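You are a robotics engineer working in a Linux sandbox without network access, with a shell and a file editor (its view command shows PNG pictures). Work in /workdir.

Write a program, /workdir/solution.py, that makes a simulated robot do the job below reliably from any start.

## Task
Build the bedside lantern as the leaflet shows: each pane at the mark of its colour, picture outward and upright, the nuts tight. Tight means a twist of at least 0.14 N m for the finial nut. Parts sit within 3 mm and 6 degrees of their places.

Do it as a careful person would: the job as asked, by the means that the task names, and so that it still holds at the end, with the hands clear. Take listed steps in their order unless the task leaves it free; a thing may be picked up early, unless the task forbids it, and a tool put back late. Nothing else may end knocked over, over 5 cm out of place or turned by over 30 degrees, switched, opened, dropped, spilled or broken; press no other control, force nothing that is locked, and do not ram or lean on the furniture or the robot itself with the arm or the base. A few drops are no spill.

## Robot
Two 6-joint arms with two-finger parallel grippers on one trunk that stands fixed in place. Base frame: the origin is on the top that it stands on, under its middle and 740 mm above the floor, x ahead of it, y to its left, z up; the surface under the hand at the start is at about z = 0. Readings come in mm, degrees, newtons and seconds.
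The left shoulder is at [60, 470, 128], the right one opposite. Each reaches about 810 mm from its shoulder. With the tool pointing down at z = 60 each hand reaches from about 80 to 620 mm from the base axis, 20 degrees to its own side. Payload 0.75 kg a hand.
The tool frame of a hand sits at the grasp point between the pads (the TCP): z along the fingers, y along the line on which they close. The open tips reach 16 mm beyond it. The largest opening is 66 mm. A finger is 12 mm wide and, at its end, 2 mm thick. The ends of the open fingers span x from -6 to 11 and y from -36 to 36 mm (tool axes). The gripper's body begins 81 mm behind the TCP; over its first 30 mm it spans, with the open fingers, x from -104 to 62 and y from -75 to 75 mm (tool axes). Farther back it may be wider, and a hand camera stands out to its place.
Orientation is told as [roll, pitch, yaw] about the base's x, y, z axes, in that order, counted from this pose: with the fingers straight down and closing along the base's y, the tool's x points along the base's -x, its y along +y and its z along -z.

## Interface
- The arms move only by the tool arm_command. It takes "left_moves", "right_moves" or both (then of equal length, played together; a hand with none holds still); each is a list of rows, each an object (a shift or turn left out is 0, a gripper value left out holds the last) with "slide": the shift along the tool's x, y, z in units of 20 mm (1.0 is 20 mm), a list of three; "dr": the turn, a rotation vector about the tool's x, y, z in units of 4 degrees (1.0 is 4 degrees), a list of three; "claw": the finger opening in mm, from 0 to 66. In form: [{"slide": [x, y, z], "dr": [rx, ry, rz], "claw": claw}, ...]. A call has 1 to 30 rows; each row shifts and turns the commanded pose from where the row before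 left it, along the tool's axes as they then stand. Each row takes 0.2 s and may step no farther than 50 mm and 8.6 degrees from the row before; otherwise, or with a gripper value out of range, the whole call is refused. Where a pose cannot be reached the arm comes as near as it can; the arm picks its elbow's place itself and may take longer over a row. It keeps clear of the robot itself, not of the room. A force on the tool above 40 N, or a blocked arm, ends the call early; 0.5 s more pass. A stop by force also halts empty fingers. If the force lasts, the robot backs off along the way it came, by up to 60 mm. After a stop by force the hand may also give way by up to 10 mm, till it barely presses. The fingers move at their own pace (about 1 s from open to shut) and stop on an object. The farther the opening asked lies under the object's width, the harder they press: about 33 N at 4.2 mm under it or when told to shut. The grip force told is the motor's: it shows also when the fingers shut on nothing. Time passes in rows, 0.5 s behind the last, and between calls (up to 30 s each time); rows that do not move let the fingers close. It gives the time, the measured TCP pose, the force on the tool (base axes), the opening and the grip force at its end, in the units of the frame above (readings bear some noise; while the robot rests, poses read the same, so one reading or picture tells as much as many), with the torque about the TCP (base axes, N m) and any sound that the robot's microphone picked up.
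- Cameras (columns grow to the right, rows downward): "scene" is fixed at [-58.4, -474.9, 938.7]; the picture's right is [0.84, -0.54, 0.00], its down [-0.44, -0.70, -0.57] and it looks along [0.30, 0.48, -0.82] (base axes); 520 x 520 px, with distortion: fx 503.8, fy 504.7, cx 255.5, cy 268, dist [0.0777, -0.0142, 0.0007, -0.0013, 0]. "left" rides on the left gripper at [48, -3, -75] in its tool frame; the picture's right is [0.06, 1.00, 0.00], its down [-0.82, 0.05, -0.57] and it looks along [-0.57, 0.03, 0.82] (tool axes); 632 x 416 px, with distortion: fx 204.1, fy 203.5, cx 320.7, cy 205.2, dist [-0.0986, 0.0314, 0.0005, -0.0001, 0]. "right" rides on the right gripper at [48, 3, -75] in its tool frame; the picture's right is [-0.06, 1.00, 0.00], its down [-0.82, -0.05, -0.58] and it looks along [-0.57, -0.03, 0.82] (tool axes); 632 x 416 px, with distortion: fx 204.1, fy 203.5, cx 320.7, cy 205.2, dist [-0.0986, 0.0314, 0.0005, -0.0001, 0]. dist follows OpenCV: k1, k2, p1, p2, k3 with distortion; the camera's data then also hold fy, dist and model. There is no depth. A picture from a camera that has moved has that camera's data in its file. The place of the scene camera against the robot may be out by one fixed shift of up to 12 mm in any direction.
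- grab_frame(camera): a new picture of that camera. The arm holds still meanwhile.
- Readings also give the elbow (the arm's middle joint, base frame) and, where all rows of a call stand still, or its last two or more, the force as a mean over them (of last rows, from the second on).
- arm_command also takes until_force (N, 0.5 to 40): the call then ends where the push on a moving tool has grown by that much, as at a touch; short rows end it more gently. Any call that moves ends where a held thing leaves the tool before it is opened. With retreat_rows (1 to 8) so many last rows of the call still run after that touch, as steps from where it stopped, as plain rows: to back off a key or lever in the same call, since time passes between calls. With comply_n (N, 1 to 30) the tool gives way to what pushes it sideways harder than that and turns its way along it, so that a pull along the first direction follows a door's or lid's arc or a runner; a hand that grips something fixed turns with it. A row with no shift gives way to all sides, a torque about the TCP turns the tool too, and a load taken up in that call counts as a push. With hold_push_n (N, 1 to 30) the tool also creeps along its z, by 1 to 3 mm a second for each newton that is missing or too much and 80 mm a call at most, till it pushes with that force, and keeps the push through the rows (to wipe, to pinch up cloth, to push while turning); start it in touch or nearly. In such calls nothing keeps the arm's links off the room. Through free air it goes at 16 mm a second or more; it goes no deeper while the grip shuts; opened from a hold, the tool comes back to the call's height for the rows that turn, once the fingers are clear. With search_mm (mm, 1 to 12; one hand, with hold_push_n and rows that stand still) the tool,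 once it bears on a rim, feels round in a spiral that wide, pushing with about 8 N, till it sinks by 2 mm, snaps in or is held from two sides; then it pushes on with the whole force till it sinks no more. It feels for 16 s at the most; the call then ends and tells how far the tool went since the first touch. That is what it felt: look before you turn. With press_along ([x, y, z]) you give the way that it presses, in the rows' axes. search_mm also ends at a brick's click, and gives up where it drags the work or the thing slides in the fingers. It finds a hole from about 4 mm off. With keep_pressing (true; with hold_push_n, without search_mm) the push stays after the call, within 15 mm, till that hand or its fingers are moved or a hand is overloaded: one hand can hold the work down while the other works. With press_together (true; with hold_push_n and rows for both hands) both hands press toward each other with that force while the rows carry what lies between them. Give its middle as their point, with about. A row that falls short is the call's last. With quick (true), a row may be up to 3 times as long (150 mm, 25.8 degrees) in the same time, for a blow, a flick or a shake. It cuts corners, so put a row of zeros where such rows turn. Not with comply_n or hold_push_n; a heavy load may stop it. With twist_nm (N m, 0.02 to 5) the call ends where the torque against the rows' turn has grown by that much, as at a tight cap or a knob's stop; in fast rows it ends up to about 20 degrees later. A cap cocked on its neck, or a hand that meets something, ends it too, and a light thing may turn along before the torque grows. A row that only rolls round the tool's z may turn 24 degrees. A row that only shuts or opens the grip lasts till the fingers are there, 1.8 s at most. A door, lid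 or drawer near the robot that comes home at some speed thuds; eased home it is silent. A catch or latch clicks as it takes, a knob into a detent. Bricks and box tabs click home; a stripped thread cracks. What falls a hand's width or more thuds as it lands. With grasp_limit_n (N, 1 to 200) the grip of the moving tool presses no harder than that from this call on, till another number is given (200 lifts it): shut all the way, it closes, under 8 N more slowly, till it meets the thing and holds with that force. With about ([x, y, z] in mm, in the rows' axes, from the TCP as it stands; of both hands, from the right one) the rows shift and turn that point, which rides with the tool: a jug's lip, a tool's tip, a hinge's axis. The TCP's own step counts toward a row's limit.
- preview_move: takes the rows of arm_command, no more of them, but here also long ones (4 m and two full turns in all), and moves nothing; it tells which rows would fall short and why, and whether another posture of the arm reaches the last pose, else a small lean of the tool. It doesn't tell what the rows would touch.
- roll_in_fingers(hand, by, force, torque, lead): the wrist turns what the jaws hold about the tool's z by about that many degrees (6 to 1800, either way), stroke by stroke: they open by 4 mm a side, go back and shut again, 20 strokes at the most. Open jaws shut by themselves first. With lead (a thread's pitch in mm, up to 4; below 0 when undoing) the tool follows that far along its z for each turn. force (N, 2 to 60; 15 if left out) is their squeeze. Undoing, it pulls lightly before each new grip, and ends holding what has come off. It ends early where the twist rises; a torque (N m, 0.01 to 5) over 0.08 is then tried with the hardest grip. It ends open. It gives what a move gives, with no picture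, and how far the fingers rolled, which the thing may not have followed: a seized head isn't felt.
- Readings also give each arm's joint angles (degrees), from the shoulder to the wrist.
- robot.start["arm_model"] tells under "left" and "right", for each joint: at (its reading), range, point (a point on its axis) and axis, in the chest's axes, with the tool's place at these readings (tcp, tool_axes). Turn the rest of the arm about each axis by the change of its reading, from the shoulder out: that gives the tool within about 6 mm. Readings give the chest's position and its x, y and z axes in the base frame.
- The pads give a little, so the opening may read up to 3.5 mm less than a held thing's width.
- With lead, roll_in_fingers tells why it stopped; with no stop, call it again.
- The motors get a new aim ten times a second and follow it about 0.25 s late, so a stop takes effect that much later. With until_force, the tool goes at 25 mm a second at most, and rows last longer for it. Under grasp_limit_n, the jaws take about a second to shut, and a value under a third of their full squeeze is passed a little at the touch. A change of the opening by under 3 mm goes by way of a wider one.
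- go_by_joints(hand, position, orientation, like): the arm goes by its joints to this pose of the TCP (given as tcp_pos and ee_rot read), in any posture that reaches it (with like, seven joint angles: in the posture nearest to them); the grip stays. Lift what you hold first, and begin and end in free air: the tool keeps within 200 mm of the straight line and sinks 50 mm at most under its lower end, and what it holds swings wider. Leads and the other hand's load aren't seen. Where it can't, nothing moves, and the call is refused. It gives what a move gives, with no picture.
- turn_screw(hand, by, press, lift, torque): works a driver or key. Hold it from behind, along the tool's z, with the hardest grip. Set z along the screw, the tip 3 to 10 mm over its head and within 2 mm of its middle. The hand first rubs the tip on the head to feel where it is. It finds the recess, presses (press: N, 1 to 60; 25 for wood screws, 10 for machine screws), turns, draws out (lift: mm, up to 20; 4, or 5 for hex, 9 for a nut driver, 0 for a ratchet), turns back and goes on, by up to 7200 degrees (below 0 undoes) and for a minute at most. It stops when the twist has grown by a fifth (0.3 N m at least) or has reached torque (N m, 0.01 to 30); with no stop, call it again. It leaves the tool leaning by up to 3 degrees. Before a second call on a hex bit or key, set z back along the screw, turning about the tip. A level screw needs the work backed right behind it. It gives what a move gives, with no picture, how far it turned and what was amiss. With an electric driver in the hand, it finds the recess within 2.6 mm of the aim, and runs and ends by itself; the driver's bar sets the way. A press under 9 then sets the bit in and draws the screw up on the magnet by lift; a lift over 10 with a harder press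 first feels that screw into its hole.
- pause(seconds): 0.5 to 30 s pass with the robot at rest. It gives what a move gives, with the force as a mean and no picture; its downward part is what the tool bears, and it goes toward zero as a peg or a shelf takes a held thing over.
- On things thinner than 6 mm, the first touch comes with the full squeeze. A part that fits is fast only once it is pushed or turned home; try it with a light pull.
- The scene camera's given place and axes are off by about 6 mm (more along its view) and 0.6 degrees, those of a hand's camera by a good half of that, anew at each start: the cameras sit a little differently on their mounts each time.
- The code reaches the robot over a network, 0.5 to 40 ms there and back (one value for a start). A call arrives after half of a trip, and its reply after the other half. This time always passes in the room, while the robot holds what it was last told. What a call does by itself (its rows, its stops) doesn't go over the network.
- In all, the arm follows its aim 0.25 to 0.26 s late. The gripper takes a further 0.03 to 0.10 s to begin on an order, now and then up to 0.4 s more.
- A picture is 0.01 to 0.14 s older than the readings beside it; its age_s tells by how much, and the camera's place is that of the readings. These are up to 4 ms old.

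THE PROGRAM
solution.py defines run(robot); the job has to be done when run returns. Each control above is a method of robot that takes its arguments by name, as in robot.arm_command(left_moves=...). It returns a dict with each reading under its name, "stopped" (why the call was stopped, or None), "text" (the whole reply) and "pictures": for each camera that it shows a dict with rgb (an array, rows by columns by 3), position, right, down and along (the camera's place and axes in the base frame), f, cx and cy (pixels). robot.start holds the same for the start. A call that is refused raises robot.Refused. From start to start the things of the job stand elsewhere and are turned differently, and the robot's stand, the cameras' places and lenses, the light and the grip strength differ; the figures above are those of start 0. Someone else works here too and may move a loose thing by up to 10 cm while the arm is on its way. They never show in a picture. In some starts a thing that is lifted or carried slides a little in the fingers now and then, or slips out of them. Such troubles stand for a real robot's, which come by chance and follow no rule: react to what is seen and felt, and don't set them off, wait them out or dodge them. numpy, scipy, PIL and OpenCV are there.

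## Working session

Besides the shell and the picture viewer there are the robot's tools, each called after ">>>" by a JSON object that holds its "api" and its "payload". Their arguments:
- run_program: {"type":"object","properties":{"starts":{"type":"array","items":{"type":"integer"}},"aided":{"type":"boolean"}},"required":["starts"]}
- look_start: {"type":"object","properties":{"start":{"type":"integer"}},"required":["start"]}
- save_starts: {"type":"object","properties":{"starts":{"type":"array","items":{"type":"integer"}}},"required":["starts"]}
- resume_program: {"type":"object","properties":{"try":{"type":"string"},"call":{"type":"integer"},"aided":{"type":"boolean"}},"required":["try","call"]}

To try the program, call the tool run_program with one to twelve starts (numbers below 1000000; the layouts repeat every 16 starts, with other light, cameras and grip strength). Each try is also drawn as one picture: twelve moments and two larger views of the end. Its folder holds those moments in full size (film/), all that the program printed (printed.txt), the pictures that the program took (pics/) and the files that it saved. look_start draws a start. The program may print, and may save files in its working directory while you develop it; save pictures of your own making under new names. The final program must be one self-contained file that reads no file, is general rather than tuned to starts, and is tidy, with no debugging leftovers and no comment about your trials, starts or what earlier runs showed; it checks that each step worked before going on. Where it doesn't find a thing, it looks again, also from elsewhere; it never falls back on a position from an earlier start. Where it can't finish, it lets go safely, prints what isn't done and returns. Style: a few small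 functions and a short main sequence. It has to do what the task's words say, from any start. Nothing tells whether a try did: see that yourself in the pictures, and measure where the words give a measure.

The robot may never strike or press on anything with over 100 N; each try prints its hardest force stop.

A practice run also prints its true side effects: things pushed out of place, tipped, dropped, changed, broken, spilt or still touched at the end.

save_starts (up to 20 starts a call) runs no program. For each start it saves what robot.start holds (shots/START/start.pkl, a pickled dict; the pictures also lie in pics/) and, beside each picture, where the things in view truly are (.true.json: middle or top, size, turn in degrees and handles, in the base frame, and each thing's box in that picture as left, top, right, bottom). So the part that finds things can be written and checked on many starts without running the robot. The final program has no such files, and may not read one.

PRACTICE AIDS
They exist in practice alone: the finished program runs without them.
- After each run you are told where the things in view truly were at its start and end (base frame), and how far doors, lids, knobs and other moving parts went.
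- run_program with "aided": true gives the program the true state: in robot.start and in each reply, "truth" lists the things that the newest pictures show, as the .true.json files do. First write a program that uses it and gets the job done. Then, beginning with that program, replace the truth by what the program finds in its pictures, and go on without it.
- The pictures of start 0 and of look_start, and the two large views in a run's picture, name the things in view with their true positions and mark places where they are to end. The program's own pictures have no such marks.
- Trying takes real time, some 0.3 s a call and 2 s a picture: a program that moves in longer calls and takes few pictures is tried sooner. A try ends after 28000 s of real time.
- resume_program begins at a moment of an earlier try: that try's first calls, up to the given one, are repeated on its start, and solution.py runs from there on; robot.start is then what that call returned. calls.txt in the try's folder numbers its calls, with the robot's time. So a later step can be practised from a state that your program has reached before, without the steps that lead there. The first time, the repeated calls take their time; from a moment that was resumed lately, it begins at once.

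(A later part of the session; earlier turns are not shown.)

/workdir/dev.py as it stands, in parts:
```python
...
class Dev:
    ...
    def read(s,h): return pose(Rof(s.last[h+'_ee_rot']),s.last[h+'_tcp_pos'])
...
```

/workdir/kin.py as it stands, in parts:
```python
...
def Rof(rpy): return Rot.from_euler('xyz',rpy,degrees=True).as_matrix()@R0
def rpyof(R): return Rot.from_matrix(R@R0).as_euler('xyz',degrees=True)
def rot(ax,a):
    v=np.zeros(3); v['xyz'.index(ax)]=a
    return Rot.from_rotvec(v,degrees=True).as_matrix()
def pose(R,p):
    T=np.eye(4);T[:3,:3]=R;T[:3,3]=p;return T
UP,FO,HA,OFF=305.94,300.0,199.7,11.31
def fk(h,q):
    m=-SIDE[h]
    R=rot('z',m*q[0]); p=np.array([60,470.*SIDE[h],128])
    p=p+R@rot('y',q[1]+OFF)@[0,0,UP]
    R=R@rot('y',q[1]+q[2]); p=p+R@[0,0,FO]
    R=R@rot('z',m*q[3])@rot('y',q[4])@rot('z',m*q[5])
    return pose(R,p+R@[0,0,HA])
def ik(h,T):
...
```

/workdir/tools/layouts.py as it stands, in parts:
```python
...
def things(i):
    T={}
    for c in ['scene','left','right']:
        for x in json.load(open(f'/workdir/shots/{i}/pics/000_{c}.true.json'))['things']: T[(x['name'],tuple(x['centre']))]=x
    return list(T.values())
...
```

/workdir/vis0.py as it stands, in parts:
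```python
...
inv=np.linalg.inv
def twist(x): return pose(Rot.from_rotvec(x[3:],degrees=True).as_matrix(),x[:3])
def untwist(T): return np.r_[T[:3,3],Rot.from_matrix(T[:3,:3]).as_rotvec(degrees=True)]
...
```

View /tmp/a.png

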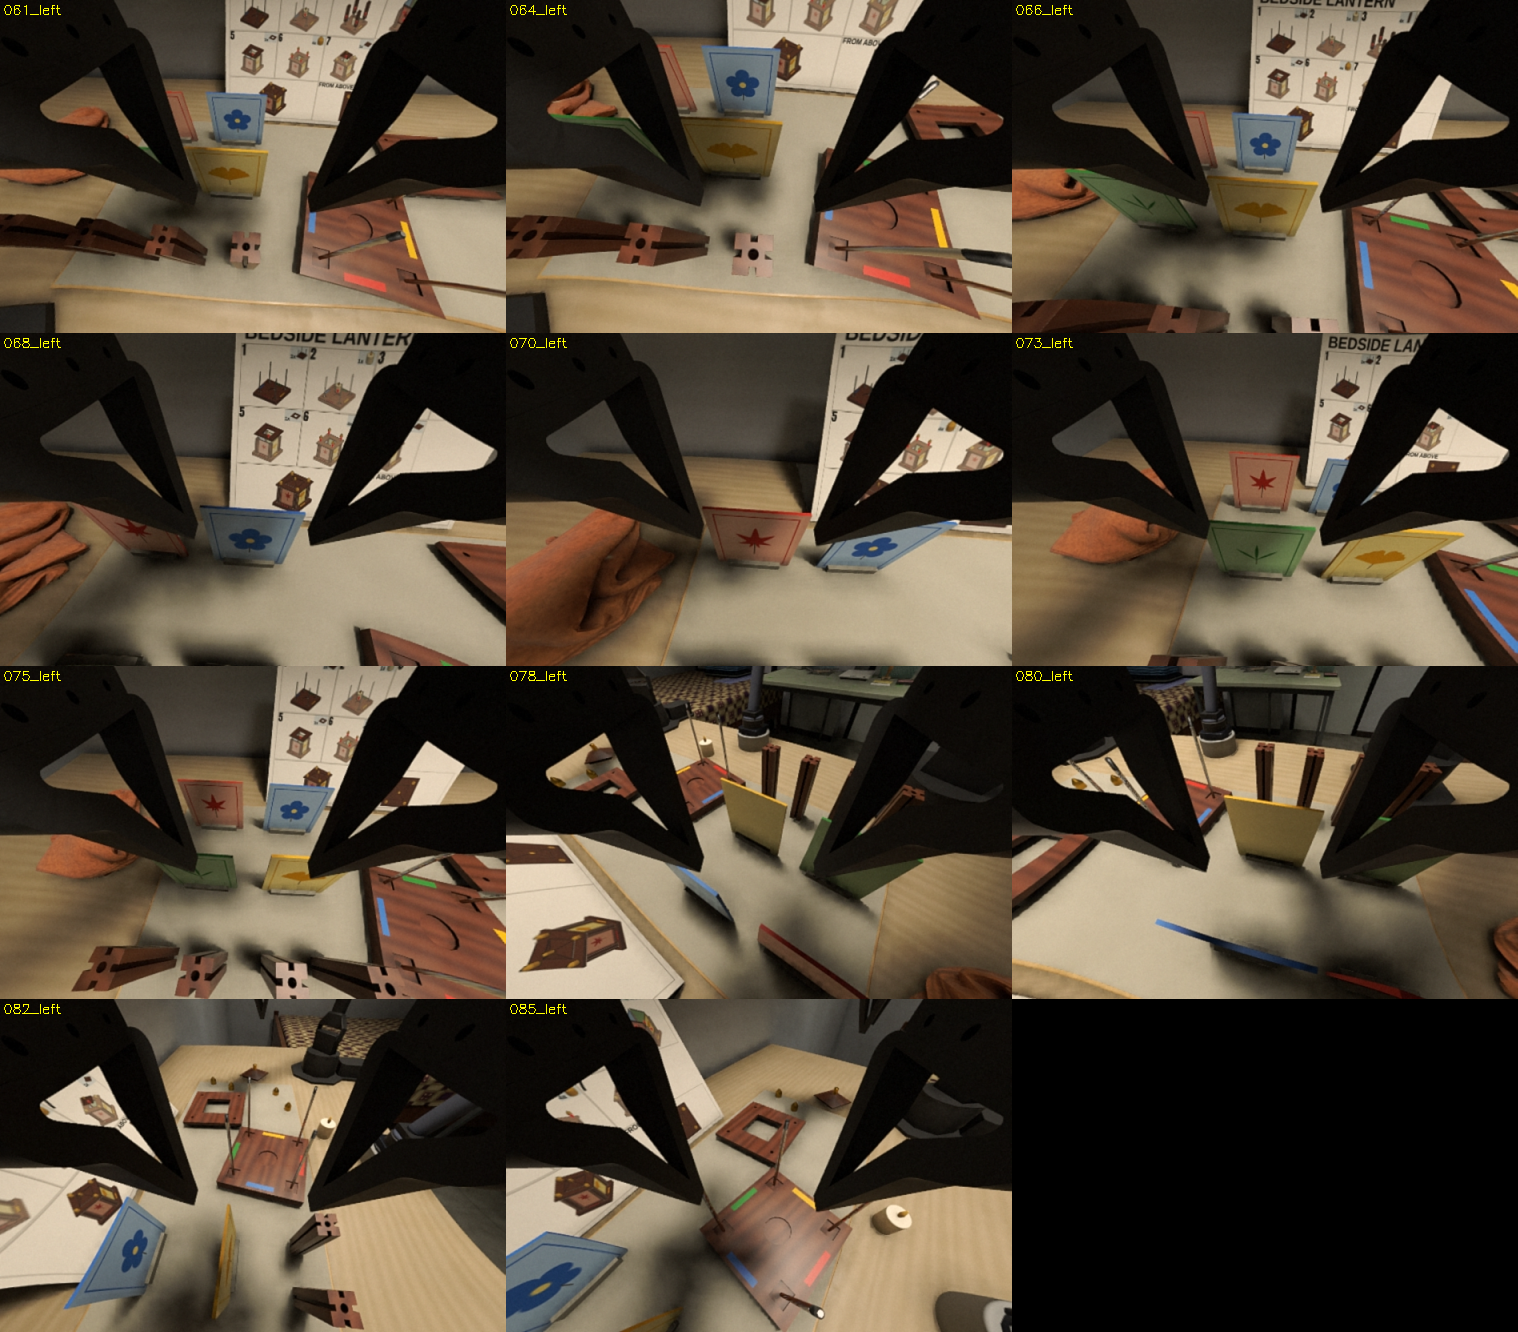

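```bash
cd /workdir; cat > solution.py <<'E'
import sys; sys.path.insert(0,'/workdir')
from dev import *
def run(robot):
    D=Dev(robot); h='left'; L=[]
    def rec(tag,r): L.append(dict(tag=tag,cmd=D.cmd[h].copy(),T=D.read(h),F=r[h+'_contact_force'],M=r[h+'_moment'],mF=r.get(h+'_mean force'),t=r['clock'],q=r[h+'_joint angles']))
    def play(qs,tag):
        Ts=[D.cmd[h]]+[fk(h,q) for q in qs]; ds=[np.linalg.inv(a)@b for a,b in zip(Ts,Ts[1:])]
        rows=[dict(slide=[float(v) for v in d[:3,3]/20],dr=[float(v) for v in Rot.from_matrix(d[:3,:3]).as_rotvec(degrees=True)/4]) for d in ds]
        D.last=r=robot.arm_command(left_moves=rows); D.cmd[h]=Ts[-1]; rec(tag,r)
    T=pose(Rof([0,-20,-60]),[300,40,265]); q0,d=ik(h,T); print(q0,d)
    D.last=r=robot.go_by_joints(hand=h,position=list(map(float,T[:3,3])),orientation=list(map(float,rpyof(T[:3,:3])))); D.cmd[h]=T; rec('sync',r); print(r['text'])
    for k in range(5): D.last=r=robot.pause(seconds=1.); rec('creep',r)
    # slow staircase on all joints together
    q=q0.copy()
    for sg,n in ((1,14),(-1,28),(1,20)):
        for k in range(n): q=q+sg*.15*np.array([1,-1,1,1,1,1]); play([q],'stair')
    # one-way approaches
    back=np.array([1,-2.5,1.5,1,1.5,1])
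    for k in range(8):
        play([q0+back,q0+back,q0+back*.5,q0],'oneway')
        D.last=r=robot.pause(seconds=1.); rec('oneway+1',r)
    pickle.dump(L,open('L.pkl','wb'))
E
cat > /tmp/p.py <<'E'
import sys;sys.path.insert(0,'/workdir')
from kin import *
import pickle,matplotlib;matplotlib.use('Agg');import matplotlib.pyplot as plt
fig,ax=plt.subplots(6,2,figsize=(14,11))
for c,f in enumerate(sys.argv[1:3]):
  L=pickle.load(open(f+'/L.pkl','rb'))
  qc=np.array([ik('left',x['cmd'])[0] for x in L]);qm=np.array([ik('left',x['T'])[0] for x in L])
  for j in range(6): ax[j,c].plot(qc[:,j],'.-');ax[j,c].plot(qm[:,j],'.-');ax[j,c].grid()
plt.tight_layout();plt.savefig('/tmp/a.png',dpi=90)
E
python3 -c "import matplotlib; print('ok')"
```

```text
Traceback (most recent call last):
  File "<string>", line 1, in <module>
    import matplotlib; print('ok')
    ^^^^^^^^^^^^^^^^^
ModuleNotFoundError: No module named 'matplotlib'
```

>>> {"api": "run_program", "payload": {"starts": [3,5], "aided": true}}

```text
start 3: the program ran to its end; ended at 77 s after 84 calls; force stops 0; side effects: none; picture: runs/011_start3/film.png
truly, at the start (base frame, mm): lantern base middle [325.0, 0.0, 86.0], turned -90.0 degrees; battery candle middle [89.0, 22.0, 29.0], turned 42.0 degrees; corner post middle [225.0, 140.0, 69.0], turned -90.0 degrees; corner post middle [225.0, 206.0, 69.0], turned -90.0 degrees; corner post middle [225.0, 272.0, 69.0], turned -90.0 degrees; corner post middle [225.0, 338.0, 69.0], turned -90.0 degrees; lantern pane middle [443.0, 305.0, 67.0], turned -90.0 degrees; lantern pane middle [323.0, 170.0, 67.0], turned -90.0 degrees; lantern pane middle [323.0, 305.0, 67.0], turned -90.0 degrees; lantern pane middle [443.0, 170.0, 67.0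], turned -90.0 degrees; top frame middle [410.0, -205.0, 25.0], turned -90.0 degrees; lantern roof middle [526.0, -431.0, 22.0], turned -60.0 degrees; finial nut middle [301.0, -251.0, 21.0], turned -34.0 degrees; finial nut middle [329.0, -373.0, 21.0], turned 90.0 degrees; finial nut middle [411.0, -335.0, 21.0], turned 90.0 degrees; finial nut middle [535.0, -275.0, 12.0], turned -44.0 degrees
truly, at the end (base frame, mm): lantern base middle [325.0, 0.0, 86.0], turned -90.0 degrees; battery candle middle [89.0, 22.0, 29.0], turned 42.0 degrees; corner post middle [225.0, 140.0, 69.0], turned -90.0 degrees; corner post middle [225.0, 206.0, 69.0], turned -90.0 degrees; corner post middle [225.0, 272.0, 69.0], turned -90.0 degrees; corner post middle [225.0, 338.0, 69.0], turned -90.0 degrees; lantern pane middle [443.0, 305.0, 67.0], turned -90.0 degrees; lantern pane middle [323.0, 170.0, 67.0], turned -90.0 degrees; lantern pane middle [323.0, 305.0, 67.0], turned -90.0 degrees; lantern pane middle [443.0, 170.0, 67.0], turned -90.0 degrees; top frame middle [410.0, -205.0, 25.0], turned -90.0 degrees; lantern roof middle [526.0, -431.0, 22.0], turned -60.0 degrees; finial nut middle [301.0, -251.0, 21.0], turned -34.0 degrees; finial nut middle [329.0, -373.0, 21.0], turned 90.0 degrees; finial nut middle [411.0, -335.0, 21.0], turned 90.0 degrees; finial nut middle [535.0, -275.0, 12.0], turned -44.0 degrees
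[60.96642237 13.38242001 67.6639126  -0.33675826 78.95647294  0.97265838] 534.1394965228594
clock: 1.2
left_tcp_pos: [298.5, 42.5, 256.3]
left_ee_rot: [0.0, -18.5, -59.8]
left_contact_force: [-4.1, 6.7, -4.3]
left_moment: [0.05, 0.03, 0.03]
left_finger_gap: 65.9
left_grip_force: 0.0
left_joint angles: [61.0, 13.7, 0.0, 68.5, -0.4, 79.3, 1.1]
left_elbow: [123.0, 357.1, 404.8]
right_tcp_pos: [272.5, -94.8, 280.8]
right_ee_rot: [-0.8, 0.4, 0.2]
right_contact_force: [-2.6, -4.5, -4.7]
right_moment: [0.22, -0.08, 0.02]
right_finger_gap: 65.9
right_grip_force: 0.1
right_joint angles: [60.5, 17.4, 0.0, 56.3, 0.0, 107.2, 60.2]
right_elbow: [132.0, -341.9, 396.2]
chest position: [0.0, 0.1, 128.2]
chest axes: [[1.0, 0.0, 0.0], [0.0, 1.0, 0.0], [0.0, 0.0, 1.0]]

start 5: the program crashed; ended at 0 s after 1 calls; force stops 0; side effects: none; picture: runs/011_start5/film.png
truly, at the start (base frame, mm): lantern base middle [275.0, 50.0, 86.0], turned -90.0 degrees; battery candle middle [407.0, 43.0, 38.0], turned 131.0 degrees; corner post middle [175.0, 190.0, 69.0], turned -90.0 degrees; corner post middle [175.0, 256.0, 69.0], turned -90.0 degrees; corner post middle [175.0, 322.0, 69.0], turned -90.0 degrees; corner post middle [175.0, 388.0, 69.0], turned -90.0 degrees; lantern pane middle [393.0, 355.0, 67.0], turned -90.0 degrees; lantern pane middle [273.0, 220.0, 67.0], turned -90.0 degrees; lantern pane middle [273.0, 355.0, 67.0], turned -90.0 degrees; lantern pane middle [393.0, 220.0, 67.0], turned -90.0 degrees; top frame middle [360.0, -155.0, 25.0], turned -90.0 degrees; lantern roof middle [137.0, -148.0, 31.0], turned 48.0 degrees; finial nut middle [240.0, -331.0, 21.0], turned -67.0 degrees; finial nut middle [261.0, -212.0, 21.0], turned 178.0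 degrees; finial nut middle [426.0, -276.0, 21.0], turned -156.0 degrees; finial nut middle [489.0, -186.0, 12.0], turned 91.0 degrees
truly, at the end (base frame, mm): lantern base middle [275.0, 50.0, 86.0], turned -90.0 degrees; battery candle middle [407.0, 43.0, 38.0], turned 131.0 degrees; corner post middle [175.0, 190.0, 69.0], turned -90.0 degrees; corner post middle [175.0, 256.0, 69.0], turned -90.0 degrees; corner post middle [175.0, 322.0, 69.0], turned -90.0 degrees; corner post middle [175.0, 388.0, 69.0], turned -90.0 degrees; lantern pane middle [393.0, 355.0, 67.0], turned -90.0 degrees; lantern pane middle [273.0, 220.0, 67.0], turned -90.0 degrees; lantern pane middle [273.0, 355.0, 67.0], turned -90.0 degrees; lantern pane middle [393.0, 220.0, 67.0], turned -90.0 degrees; top frame middle [360.0, -155.0, 25.0], turned -90.0 degrees; lantern roof middle [137.0, -148.0, 31.0], turned 48.0 degrees; finial nut middle [240.0, -331.0, 21.0], turned -67.0 degrees; finial nut middle [261.0, -212.0, 21.0], turned 178.0 degrees; finial nut middle [426.0, -276.0, 21.0], turned -156.0 degrees; finial nut middle [489.0, -186.0, 12.0], turned 91.0 degrees
[60.96642237 13.38242001 67.6639126  -0.33675826 78.95647294  0.97265838] 534.1394965228594
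Traceback (most recent call last):
  File "solution.py", line 11, in run
    D.last=r=robot.go_by_joints(hand=h,position=list(map(float,T[:3,3])),orientation=list(map(float,rpyof(T[:3,:3])))); D.cmd[h]=T; rec('sync',r); print(r['text'])
             ~~~~~~~~~~~~~~~~~~^^^^^^^^^^^^^^^^^^^^^^^^^^^^^^^^^^^^^^^^^^^^^^^^^^^^^^^^^^^^^^^^^^^^^^^^^^^^^^^^^^^^^^^
Refused: it found no way there; nothing moved
```

```bash
cd /workdir; cat > tools/plot.py <<'E'
import cv2,numpy as np
def plot(panels,out='/tmp/a.png',cols=1,W=700,H=150):
    ims=[];C=[(200,60,0),(0,0,220),(0,150,0),(150,0,150),(0,150,200),(90,90,90)]
    for title,*ys in panels:
        ys=[np.array(y,float) for y in ys]; ys=[y if y.ndim==2 else np.c_[np.arange(len(y)),y] for y in ys]
        A=np.vstack(ys); lo,hi=A.min(0),A.max(0); hi=np.maximum(hi,lo+1e-6); im=np.full((H,W,3),255,np.uint8)
        f=lambda p:(int(50+(p[0]-lo[0])/(hi[0]-lo[0])*(W-60)),int(H-16-(p[1]-lo[1])/(hi[1]-lo[1])*(H-30)))
        for v in np.linspace(lo[1],hi[1],5): y=f((0,v))[1]; cv2.line(im,(50,y),(W,y),(225,225,225)); cv2.putText(im,f'{v:.2f}',(0,y+4),0,.35,(0,0,0))
        for v in np.linspace(lo[0],hi[0],6): cv2.putText(im,f'{v:.1f}',(f((v,0))[0]-18,H-3),0,.33,(0,0,0))
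        for y,c in zip(ys,C*3):
            P=[f(p) for p in y]; cv2.polylines(im,[np.int32(P)],False,c,1,cv2.LINE_AA)
            if len(P)<200: [cv2.circle(im,p,2,c,-1) for p in P]
        cv2.putText(im,title,(55,11),0,.4,(0,0,0)); ims.append(im)
    while len(ims)%cols: ims.append(ims[0]*0+255)
    cv2.imwrite(out,np.vstack([np.hstack(ims[i:i+cols]) for i in range(0,len(ims),cols)]))
E
cat > /tmp/p.py <<'E'
import sys;sys.path[:0]=['/workdir','/workdir/tools']
from kin import *
from plot import *
import pickle
L=pickle.load(open(sys.argv[1]+'/L.pkl','rb'))
qc=np.array([ik('left',x['cmd'])[0] for x in L]);qm=np.array([ik('left',x['T'])[0] for x in L])
P=[]
for j in range(6):
    tau=[]
    for x,q in zip(L,qm):
        e=np.zeros(6);e[j]=.01;A,B=fk('left',q),fk('left',q+e)
        v=(B[:3,3]-A[:3,3])/1000/np.radians(.01);w=Rot.from_matrix(B[:3,:3]@A[:3,:3].T).as_rotvec()/np.radians(.01)
        tau.append(-(v@x['F']+w@x['M']))
    k=np.polyfit(np.radians(qc[:,j]-qm[:,j]),tau,1);print(j,k.round(2))
    P+=[(f'q{j}',qc[:,j],qm[:,j]),(f'tau{j}',tau,np.polyval(k,np.radians(qc[:,j]-qm[:,j])))]
plot(P,cols=2)
E
python3 /tmp/p.py runs/011_start3
```

```text
0 [ 2.703e+01 -1.000e-02]
1 [-28.54  -0.71]
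2 [194.08   1.77]
3 [14.87 -0.  ]
4 [2.28e+02 1.00e-02]
5 [1.57 0.  ]
```

View /tmp/a.png

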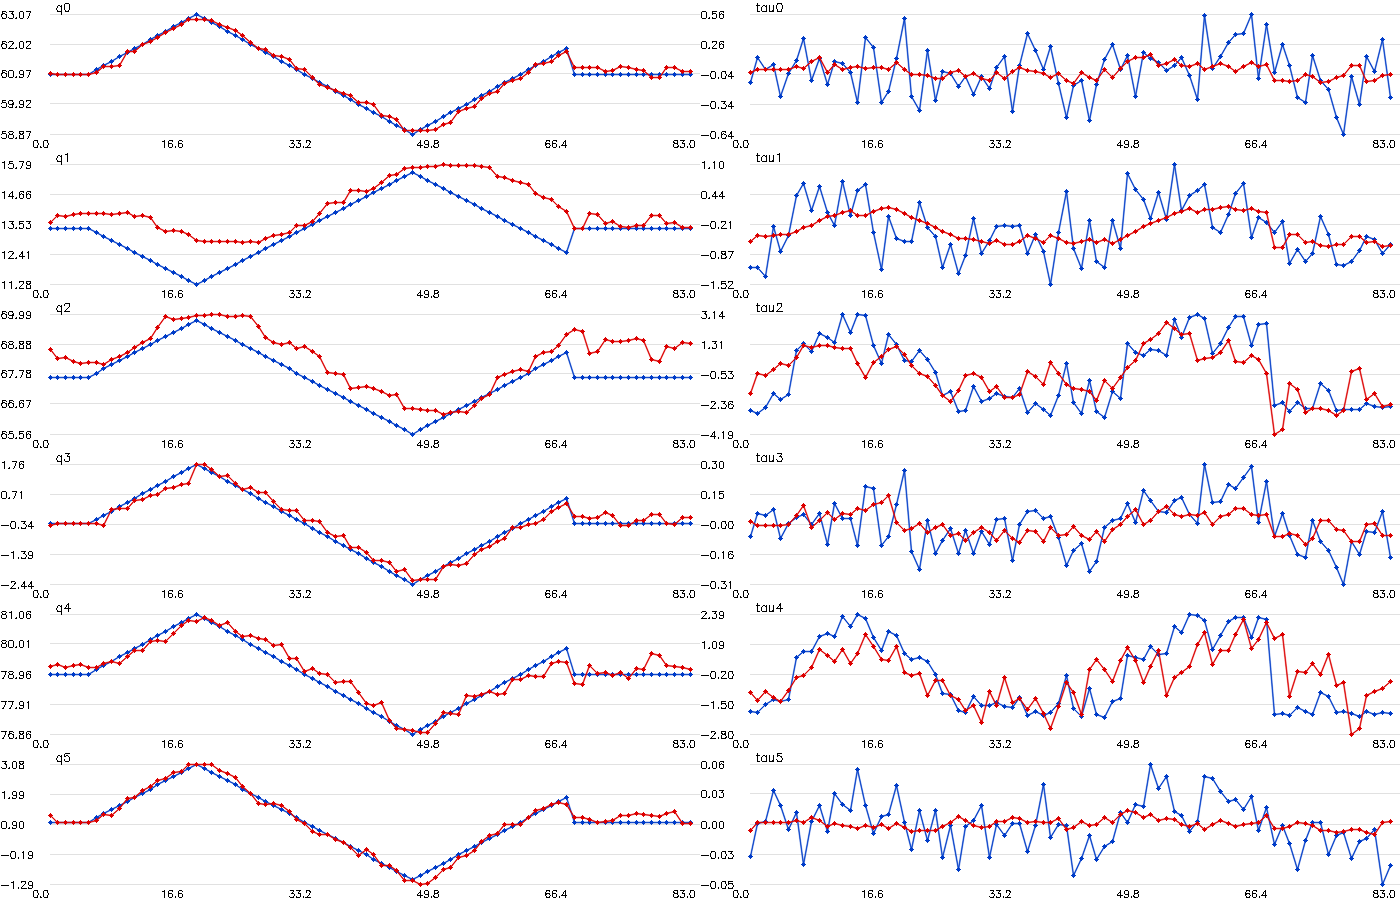

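```bash
cd /workdir; cat > /tmp/p.py <<'E'
import sys;sys.path[:0]=['/workdir','/workdir/tools']
from kin import *
from plot import *
import pickle
L=pickle.load(open(sys.argv[1]+'/L.pkl','rb'))
qc=np.array([ik('left',x['cmd'])[0] for x in L]);qm=np.array([ik('left',x['T'])[0] for x in L]);qr=np.array([np.delete(x['q'],2) for x in L])
P=[]
for j in range(6):
    P+=[(f'q{j}',qc[:,j],qm[:,j],qr[:,j])]
    F=[fk('left',q) for q in qr]
    P+=[(f'd{j}',[(x['T'][j,3]-f[j,3]) if j<3 else Rot.from_matrix(x['T'][:3,:3]@f[:3,:3].T).as_rotvec(degrees=True)[j-3] for x,f in zip(L,F)])]
plot(P,cols=2)
E
python3 /tmp/p.py runs/011_start3
```

```text
(no output)
```

View /tmp/a.png

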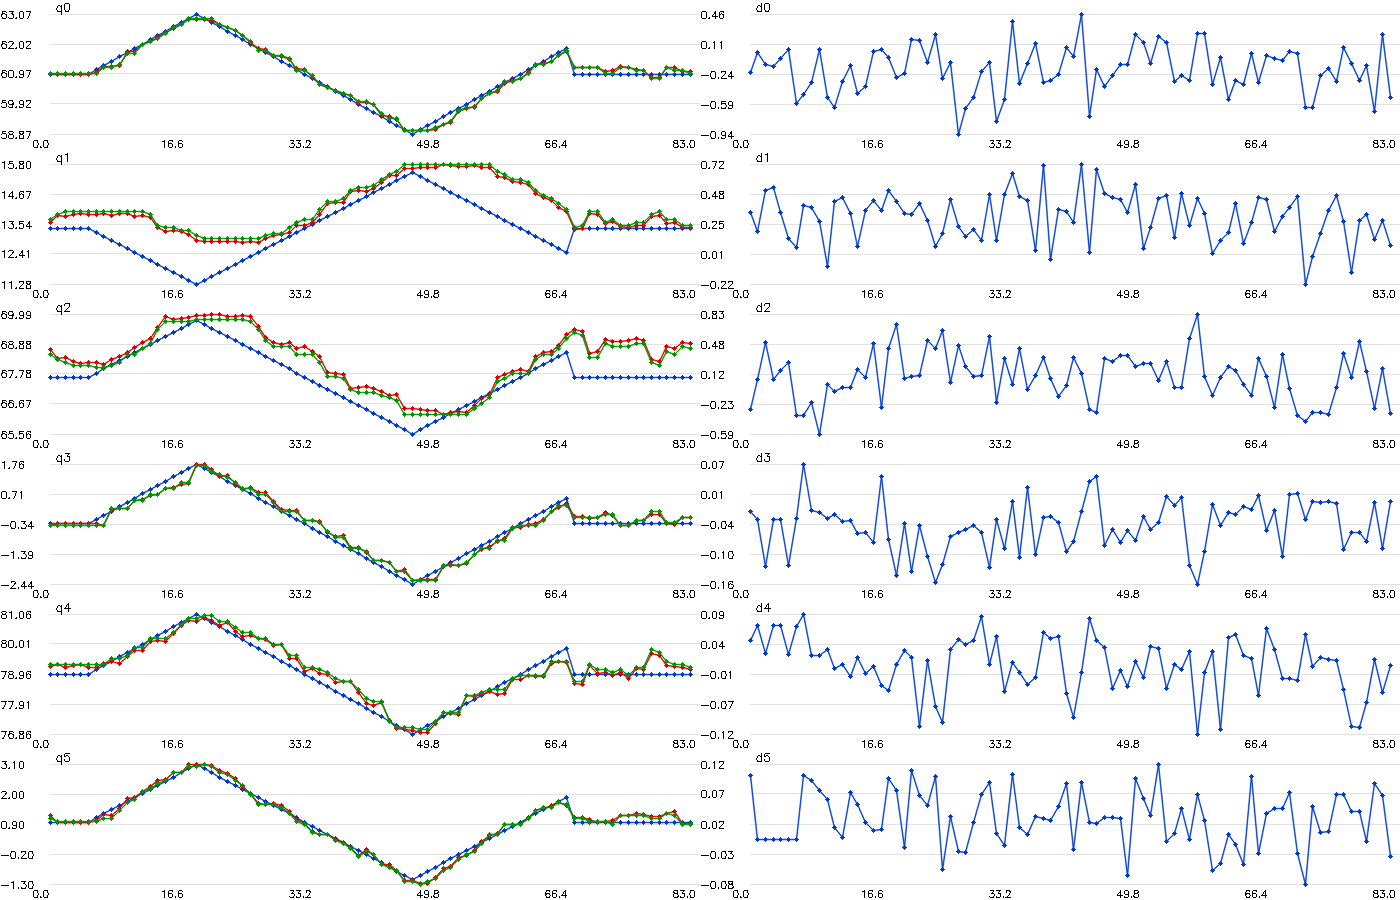

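```bash
cd /workdir; cat > solution.py <<'E'
import sys; sys.path.insert(0,'/workdir')
from dev import *
def run(robot):
    D=Dev(robot); h='left'; L=[]
    def rec(tag,r): L.append(dict(tag=tag,cmd=D.cmd[h].copy(),T=D.read(h),F=r[h+'_contact_force'],M=r[h+'_moment'],mF=r.get(h+'_mean force'),t=r['clock'],q=r[h+'_joint angles'],stopped=r['stopped'],text=r['text']))
    def play(ds,tag,**kw):
        R=D.cmd[h][:3,:3]
        rows=[dict(slide=[float(v) for v in R.T@d/20]) for d in ds]
        D.last=r=robot.arm_command(left_moves=rows,**kw); D.cmd[h][:3,3]+=np.sum(ds,0); rec(tag,r)
    def sync(T):
        D.last=r=robot.go_by_joints(hand=h,position=list(map(float,T[:3,3])),orientation=list(map(float,rpyof(T[:3,:3])))); D.cmd[h]=T; rec('sync',r)
    sync(pose(Rof([0,0,-80]),[110,130,200]))
    for k in range(10): play([[0,0,0.]],'zero')
    for k in range(10): play([[0,0,-.02]],'tiny')
    for k in range(12): play([[0,0,-.5]],'half')
    for k in range(6): play([[0,0,-.5],[0,0,0],[0,0,0]],'half+still')
    for k in range(6): play([[0,0,-.25]]*10,'slow')
    for k in range(5): play([[0,0,10]]+[[0,0,-2]]*5,'updown')
    for k in range(5): play([[0,0,-2]],'until',until_force=20)
    robot.arm_command(left_moves=[dict(claw=0)])
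    sync(pose(Rof([0,0,-80]),[110,130,45]))
    for k in range(16): play([[0,0,-2]],'press')
    for k in range(8): play([[0,0,2]],'rise')
    play([[0,0,20]],'up')
    play([[0,0,-3]]*14,'touch',until_force=6)
    for k in range(3): play([[0,0,0]],'zero')
    play([[0,0,20]],'up')
    play([[0,0,-3]]*14,'touch',until_force=12)
    for k in range(3): play([[0,0,0]],'zero')
    play([[0,0,20]],'up')
    pickle.dump(L,open('L.pkl','wb'))
E
cat > /tmp/p2.py <<'E'
import sys;sys.path[:0]=['/workdir','/workdir/tools']
from kin import *
import pickle
np.set_printoptions(suppress=True,linewidth=200,precision=2)
L=pickle.load(open(sys.argv[1]+'/L.pkl','rb'))
R=rot('z',-80)
for x in L:
    print(x['tag'][:6].ljust(6),x['t'],x['cmd'][2,3].round(1),*((x['T'][:3,3]-[110,130,0])@R).round(1),'|',*(Rot.from_matrix(x['T'][:3,:3]@x['cmd'][:3,:3].T).as_rotvec(degrees=True)@R).round(1),'|',*(np.array(x['F'])@R).round(0),x['stopped'] or '')
E
```

```text
(no output)
```

>>> {"api": "run_program", "payload": {"starts": [9], "aided": true}}

```text
start 9: the program ran to its end; ended at 89 s after 92 calls; force stops 0; side effects: none; picture: runs/012_start9/film.png
truly, at the start (base frame, mm): lantern base middle [325.0, 0.0, 86.0], turned -90.0 degrees; battery candle middle [291.0, -123.0, 38.0], turned -58.0 degrees; corner post middle [225.0, 140.0, 69.0], turned -90.0 degrees; corner post middle [225.0, 206.0, 69.0], turned -90.0 degrees; corner post middle [225.0, 272.0, 69.0], turned -90.0 degrees; corner post middle [225.0, 338.0, 69.0], turned -90.0 degrees; lantern pane middle [443.0, 305.0, 67.0], turned -90.0 degrees; lantern pane middle [323.0, 170.0, 67.0], turned -90.0 degrees; lantern pane middle [323.0, 305.0, 67.0], turned -90.0 degrees; lantern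 pane middle [443.0, 170.0, 67.0], turned -90.0 degrees; top frame middle [410.0, -205.0, 25.0], turned -90.0 degrees; lantern roof middle [415.0, -466.0, 22.0], turned -2.0 degrees; finial nut middle [230.0, -331.0, 21.0], turned -36.0 degrees; finial nut middle [396.0, -319.0, 21.0], turned -4.0 degrees; finial nut middle [464.0, -335.0, 21.0], turned -175.0 degrees; finial nut middle [525.0, -388.0, 12.0], turned -100.0 degrees
truly, at the end (base frame, mm): lantern base middle [325.0, 0.0, 86.0], turned -90.0 degrees; battery candle middle [291.0, -123.0, 38.0], turned -58.0 degrees; corner post middle [225.0, 140.0, 69.0], turned -90.0 degrees; corner post middle [225.0, 206.0, 69.0], turned -90.0 degrees; corner post middle [225.0, 272.0, 69.0], turned -90.0 degrees; corner post middle [225.0, 338.0, 69.0], turned -90.0 degrees; lantern pane middle [443.0, 305.0, 67.0], turned -90.0 degrees; lantern pane middle [323.0, 170.0, 67.0], turned -90.0 degrees; lantern pane middle [323.0, 305.0, 67.0], turned -90.0 degrees; lantern pane middle [443.0, 170.0, 67.0], turned -90.0 degrees; top frame middle [410.0, -205.0, 25.0], turned -90.0 degrees; lantern roof middle [415.0, -466.0, 22.0], turned -2.0 degrees; finial nut middle [230.0, -331.0, 21.0], turned -36.0 degrees; finial nut middle [396.0, -319.0, 21.0], turned -4.0 degrees; finial nut middle [464.0, -335.0, 21.0], turned -175.0 degrees; finial nut middle [525.0, -388.0, 12.0], turned -100.0 degrees
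```

```bash
cd /workdir; python3 /tmp/p2.py runs/012_start9
```

```text
sync   1.4 200.0 0.7 0.4 192.1 | 0.1 1.4 0.3 | 7.0 -1.0 1.0 
zero   2.1 200.0 0.5 0.3 191.7 | 0.1 1.4 0.3 | 7.0 1.0 1.0 
zero   2.8 200.0 0.5 0.3 191.7 | 0.1 1.4 0.3 | 7.0 -0.0 1.0 
zero   3.5 200.0 0.4 0.3 191.7 | 0.1 1.4 0.3 | 6.0 -0.0 1.0 
zero   4.2 200.0 0.3 0.4 191.7 | 0.1 1.4 0.3 | 6.0 -0.0 1.0 
zero   4.9 200.0 0.3 0.4 191.7 | 0.1 1.4 0.3 | 6.0 -0.0 1.0 
zero   5.6 200.0 0.2 0.4 191.7 | 0.1 1.4 0.3 | 6.0 0.0 0.0 
zero   6.3 200.0 0.2 0.4 191.7 | 0.1 1.4 0.3 | 5.0 -0.0 0.0 
zero   7.0 200.0 0.1 0.5 191.8 | 0.1 1.3 0.3 | 5.0 -0.0 1.0 
zero   7.7 200.0 0.1 0.5 191.8 | 0.1 1.3 0.3 | 5.0 -1.0 1.0 
zero   8.4 200.0 -0.0 0.5 191.8 | 0.1 1.3 0.3 | 4.0 1.0 0.0 
tiny   9.1 200.0 -0.0 0.5 191.9 | 0.1 1.3 0.3 | 5.0 -0.0 1.0 
tiny   9.8 200.0 -0.0 0.5 191.9 | 0.1 1.3 0.3 | 4.0 -0.0 1.0 
tiny   10.5 199.9 -0.1 0.4 191.9 | 0.1 1.3 0.3 | 4.0 -0.0 1.0 
tiny   11.2 199.9 -0.1 0.4 191.9 | 0.1 1.3 0.3 | 4.0 -0.0 1.0 
tiny   11.9 199.9 -0.1 0.4 191.9 | 0.1 1.3 0.3 | 5.0 -0.0 -0.0 
tiny   12.6 199.9 -0.2 0.4 192.0 | 0.1 1.3 0.3 | 4.0 0.0 0.0 
tiny   13.3 199.9 -0.2 0.4 192.0 | 0.1 1.3 0.3 | 3.0 -1.0 0.0 
tiny   14.0 199.8 -0.2 0.4 192.0 | 0.1 1.3 0.3 | 3.0 -0.0 0.0 
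tiny   14.7 199.8 -0.3 0.5 192.1 | 0.1 1.3 0.3 | 3.0 -0.0 0.0 
tiny   15.4 199.8 -0.3 0.5 192.1 | 0.1 1.3 0.3 | 4.0 1.0 1.0 
half   16.1 199.3 -0.3 0.5 192.1 | 0.1 1.3 0.3 | 4.0 0.0 1.0 
half   16.8 198.8 -0.1 0.4 192.1 | 0.1 1.2 0.3 | 4.0 1.0 1.0 
half   17.5 198.3 -0.3 0.5 191.9 | 0.1 1.2 0.3 | 6.0 -0.0 2.0 
half   18.2 197.8 0.1 0.5 191.6 | 0.1 1.1 0.2 | 4.0 -0.0 2.0 
half   18.9 197.3 0.2 0.5 191.6 | 0.1 1.0 0.2 | 5.0 0.0 2.0 
half   19.6 196.8 0.4 0.5 190.7 | 0.1 1.0 0.2 | 5.0 -0.0 2.0 
half   20.3 196.3 0.3 0.5 190.6 | 0.1 1.0 0.2 | 5.0 0.0 2.0 
half   21.0 195.8 0.2 0.5 190.5 | 0.1 1.0 0.2 | 4.0 -0.0 2.0 
half   21.7 195.3 -0.3 0.1 189.8 | 0.1 1.0 0.2 | 5.0 -1.0 1.0 
half   22.4 194.8 -0.4 0.1 189.8 | 0.1 1.0 0.2 | 5.0 1.0 1.0 
half   23.1 194.3 -0.2 0.0 189.4 | 0.1 0.9 0.2 | 5.0 -0.0 2.0 
half   23.8 193.8 0.1 0.2 189.1 | 0.1 0.9 0.2 | 4.0 1.0 2.0 
half+s 24.9 193.3 -0.3 0.4 188.6 | 0.1 0.9 0.2 | 4.0 -1.0 2.0 
half+s 26.0 192.8 -0.1 0.3 188.5 | 0.1 0.8 0.2 | 4.0 -1.0 2.0 
half+s 27.1 192.3 -0.3 0.4 187.1 | 0.1 0.8 0.2 | 4.0 -0.0 2.0 
half+s 28.2 191.8 -0.4 0.4 187.0 | 0.1 0.9 0.2 | 4.0 0.0 1.0 
half+s 29.3 191.3 0.1 0.3 186.5 | 0.1 0.7 0.2 | 3.0 -0.0 2.0 
half+s 30.4 190.8 -0.0 0.3 186.4 | 0.1 0.8 0.2 | 3.0 0.0 1.0 
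slow   32.9 188.3 -0.8 0.2 184.0 | 0.1 0.8 0.2 | 3.0 0.0 1.0 
slow   35.4 185.8 -0.7 0.4 182.2 | 0.1 0.8 0.2 | 4.0 -0.0 2.0 
slow   37.9 183.3 -0.1 0.5 181.5 | 0.1 0.5 0.2 | 2.0 -0.0 2.0 
slow   40.4 180.8 -0.1 0.2 180.4 | 0.1 0.5 0.1 | 2.0 -0.0 2.0 
slow   42.9 178.3 -0.4 0.4 178.5 | 0.1 0.5 0.1 | 0.0 -0.0 3.0 
slow   45.4 175.8 -1.3 0.1 175.5 | 0.1 0.6 0.1 | 1.0 -0.0 2.0 
updown 47.1 175.8 -0.5 0.2 176.6 | 0.1 0.4 0.1 | 2.0 -0.0 3.0 
updown 48.8 175.8 -0.6 0.2 176.3 | 0.1 0.4 0.1 | 0.0 -0.0 2.0 
updown 50.5 175.8 -1.1 0.2 175.9 | 0.1 0.5 0.1 | 2.0 0.0 3.0 
updown 52.2 175.8 -1.1 0.1 175.6 | 0.1 0.5 0.1 | 2.0 -0.0 3.0 
updown 53.9 175.8 -0.5 0.2 176.9 | 0.1 0.5 0.1 | 1.0 -0.0 3.0 
until  54.6 173.8 -0.6 0.1 175.6 | 0.1 0.4 0.1 | 0.0 -0.0 2.0 
until  55.3 171.8 -0.7 0.3 173.3 | 0.1 0.3 0.1 | 1.0 0.0 3.0 
until  56.0 169.8 -0.3 0.2 171.9 | 0.1 0.2 0.1 | 0.0 -0.0 3.0 
until  56.7 167.8 0.2 0.1 169.5 | 0.1 0.2 0.1 | 0.0 -0.0 3.0 
until  57.4 165.8 -0.9 0.4 166.8 | 0.1 0.3 0.1 | 1.0 0.0 3.0 
sync   60.1 45.0 -0.8 0.7 44.0 | -0.0 0.4 0.3 | 0.0 0.0 3.0 
press  60.8 43.0 -1.3 0.6 42.1 | -0.0 0.4 0.2 | 1.0 -0.0 3.0 
press  61.5 41.0 -0.4 0.7 40.0 | -0.0 0.4 0.2 | -0.0 0.0 2.0 
press  62.2 39.0 -0.1 0.7 38.1 | -0.0 0.4 0.2 | 0.0 -0.0 3.0 
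press  62.9 37.0 -0.8 0.7 36.7 | -0.0 0.3 0.2 | -0.0 1.0 3.0 
press  63.6 35.0 -1.7 0.8 34.3 | -0.0 0.4 0.2 | 2.0 0.0 2.0 
press  64.3 33.0 -1.2 0.9 32.2 | -0.0 0.4 0.2 | 0.0 0.0 3.0 
press  65.0 31.0 -1.5 0.7 29.4 | -0.0 0.4 0.2 | 1.0 1.0 2.0 
press  65.7 29.0 -1.4 0.8 28.0 | -0.0 0.3 0.2 | 1.0 0.0 2.0 
press  66.4 27.0 -1.6 0.6 25.9 | -0.0 0.5 0.2 | -1.0 0.0 2.0 
press  67.1 25.0 -1.6 0.9 24.2 | -0.0 0.4 0.2 | 2.0 -1.0 2.0 
press  67.8 23.0 -1.7 0.9 22.5 | -0.0 0.5 0.2 | 0.0 0.0 3.0 
press  68.5 21.0 -1.3 0.6 20.9 | -0.0 0.4 0.2 | 0.0 0.0 3.0 
press  69.2 19.0 -0.7 0.7 18.7 | -0.0 0.4 0.2 | 1.0 1.0 3.0 
press  69.9 17.0 -0.9 0.7 16.5 | -0.0 0.4 0.2 | 1.0 -0.0 3.0 
press  70.6 15.0 -0.8 0.6 14.9 | -0.0 0.4 0.2 | 0.0 -0.0 9.0 
press  71.3 13.0 -0.8 0.6 14.9 | -0.0 0.4 0.2 | -4.0 -1.0 16.0 
rise   72.0 15.0 -0.8 0.6 14.9 | -0.0 0.3 0.2 | -0.0 -1.0 10.0 
rise   72.7 17.0 -0.8 0.6 15.0 | -0.0 0.3 0.2 | 2.0 -0.0 4.0 
rise   73.4 19.0 -0.8 0.6 15.0 | -0.0 0.3 0.2 | 3.0 -1.0 0.0 
rise   74.1 21.0 -2.6 0.9 15.1 | -0.0 0.9 0.2 | 2.0 0.0 -1.0 
rise   74.8 23.0 -3.9 0.6 15.0 | -0.0 1.2 0.2 | 3.0 0.0 -3.0 
rise   75.5 25.0 -4.7 0.9 15.2 | -0.0 1.5 0.2 | -0.0 0.0 -3.0 
rise   76.2 27.0 -5.7 1.0 15.5 | -0.0 1.9 0.2 | 1.0 1.0 -4.0 
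rise   76.9 29.0 -6.5 0.4 17.1 | -0.0 2.0 0.2 | 1.0 -0.0 -5.0 
up     77.6 49.0 -5.3 0.5 37.4 | -0.0 1.9 0.2 | 1.0 -0.0 -4.0 
touch  80.8 7.0 -0.6 0.7 15.1 | -0.0 0.4 0.1 | 1.0 0.0 -1.0 stopped in row 13 (left hand): the force on the tool changed by as much as was asked; the commanded pose now lies on the row's line, as far along as the tool got
zero   81.5 7.0 -0.8 0.6 15.1 | -0.0 0.4 0.2 | 4.0 -1.0 0.0 
zero   82.2 7.0 -0.8 0.6 15.1 | -0.1 0.4 0.2 | 4.0 -0.0 -1.0 
zero   82.8 7.0 -0.9 0.6 15.1 | -0.1 0.4 0.2 | 3.0 -0.0 -1.0 
up     83.5 27.0 -6.8 0.4 28.0 | -0.0 1.6 0.1 | -0.0 0.0 -4.0 
touch  86.1 -15.0 -3.7 0.5 15.1 | -0.1 0.7 0.2 | -3.0 0.0 -1.0 stopped in row 10 (left hand): the force on the tool changed by as much as was asked; the commanded pose now lies on the row's line, as far along as the tool got
zero   86.8 -15.0 -3.6 0.4 15.2 | -0.0 0.7 0.1 | -2.0 0.0 -1.0 
zero   87.5 -15.0 -3.6 0.4 15.2 | -0.0 0.7 0.1 | -2.0 0.0 -0.0 
zero   88.2 -15.0 -3.5 0.4 15.2 | -0.0 0.6 0.1 | -3.0 0.0 -0.0 
up     88.9 5.0 -7.8 0.3 28.5 | -0.0 1.7 0.1 | 1.0 0.0 -5.0 
```

```bash
cd /workdir; export OMP_NUM_THREADS=1; ls /tmp/cal*.pkl; cat > /tmp/e2.py <<'E'
import sys;sys.path.insert(0,'/workdir')
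from vis0 import *
import pickle,glob
from scipy.optimize import least_squares
np.set_printoptions(suppress=True,linewidth=200,precision=2)
D={}
for f in sorted(glob.glob('/tmp/cal[0-9]*.pkl')): D.update(pickle.load(open(f,'rb')))
def tau(h,q):
    # gravity torques of point masses at elbow, wrist, gripper
    def U(q):
        T=fk(h,q);w=T[:3,3]-HA*T[:3,2];e=128+UP*np.cos(np.radians(q[1]+OFF))
        return .7*e+.6*w[2]+.7*(w[2]+.45*HA*T[2,2])
    return np.array([(U(q+d*.01)-U(q))/np.radians(.01) for d in np.eye(6)])/100
def run(name,feat,sd):
    tot=[];X=[];JR=[]
    for (i,h),V in D.items():
        Q=[ik(h,v['Tr'])[0] for v in V]
        S=[np.sign(Q[k]-Q[k-1]) for k in range(len(Q))]
        keep=[k for k,v in enumerate(V) if v['good']>.45 and k>0]
        F=[feat(h,Q[k],S[k]) for k in keep]
        Wt=[np.linalg.cholesky(inv(V[k]['cov']*4+np.diag([.3,.3,.3,.05,.05,.05])**2)).T for k in keep]
        def err(x): return np.array([untwist(inv(V[k]['Tt']@V[k]['m'])@twist(x[:6])@fk(h,Q[k]+x[6:12]+f@x[18:])@twist(x[12:18])@V[k]['m']) for k,f in zip(keep,F)])
        s0=np.r_[4,2,1.5,.3,.3,.3,.8,.5,.5,2.5,1.5,2.5,.5,.5,.7,.2,.2,.2,sd]
        r=least_squares(lambda x:np.r_[np.concatenate([w@e for w,e in zip(Wt,err(x))]),x/s0],np.zeros(len(s0)),loss='soft_l1',f_scale=2,max_nfev=8)
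        tot.append(err(r.x));X.append(r.x[18:])
    t=np.vstack(tot);print(name,(np.median(abs(t),0)*1.48),'mean',np.mean(X,0),'sd',np.std(X,0))
run('plain',lambda h,q,s:np.zeros((6,0)),[])
run('grav',lambda h,q,s:np.diag(tau(h,q))[:,1:5],[.3]*4)
run('gravsign',lambda h,q,s:np.diag(np.tanh(tau(h,q)*5))[:,1:5],[.5]*4)
run('backlash',lambda h,q,s:np.diag(s),[.3]*6)
run('scale',lambda h,q,s:np.diag(q-[40,10,80,0,70,0])/57,[.5]*6)
print(np.median([np.sqrt(np.diag(v['cov'])) for V in D.values() for v in V],0))
E
time python3 /tmp/e2.py
```

```text
/tmp/cal0.pkl
/tmp/cal12.pkl
/tmp/cal3.pkl
/tmp/cal5.pkl
/tmp/cal6.pkl
/tmp/cal9.pkl
plain [0.62 0.63 0.41 0.11 0.09 0.09] mean [] sd []
grav [0.81 0.86 0.51 0.15 0.12 0.12] mean [ 0.    0.01 -0.03  0.01] sd [0.01 0.08 0.25 0.18]
gravsign [0.66 0.61 0.41 0.1  0.09 0.09] mean [-0.07  0.02 -0.01  0.04] sd [0.21 0.19 0.12 0.09]
backlash [0.62 0.67 0.41 0.11 0.1  0.09] mean [ 0.01  0.01  0.01  0.01 -0.01  0.01] sd [0.03 0.01 0.02 0.03 0.02 0.02]
scale [0.63 0.58 0.36 0.09 0.1  0.08] mean [0.12 0.12 0.1  0.03 0.08 0.03] sd [0.2  0.05 0.07 0.28 0.04 0.05]
[0.38 0.41 0.18 0.06 0.05 0.05]
real	0m25.259s
user	0m25.180s
sys	0m0.056s
```

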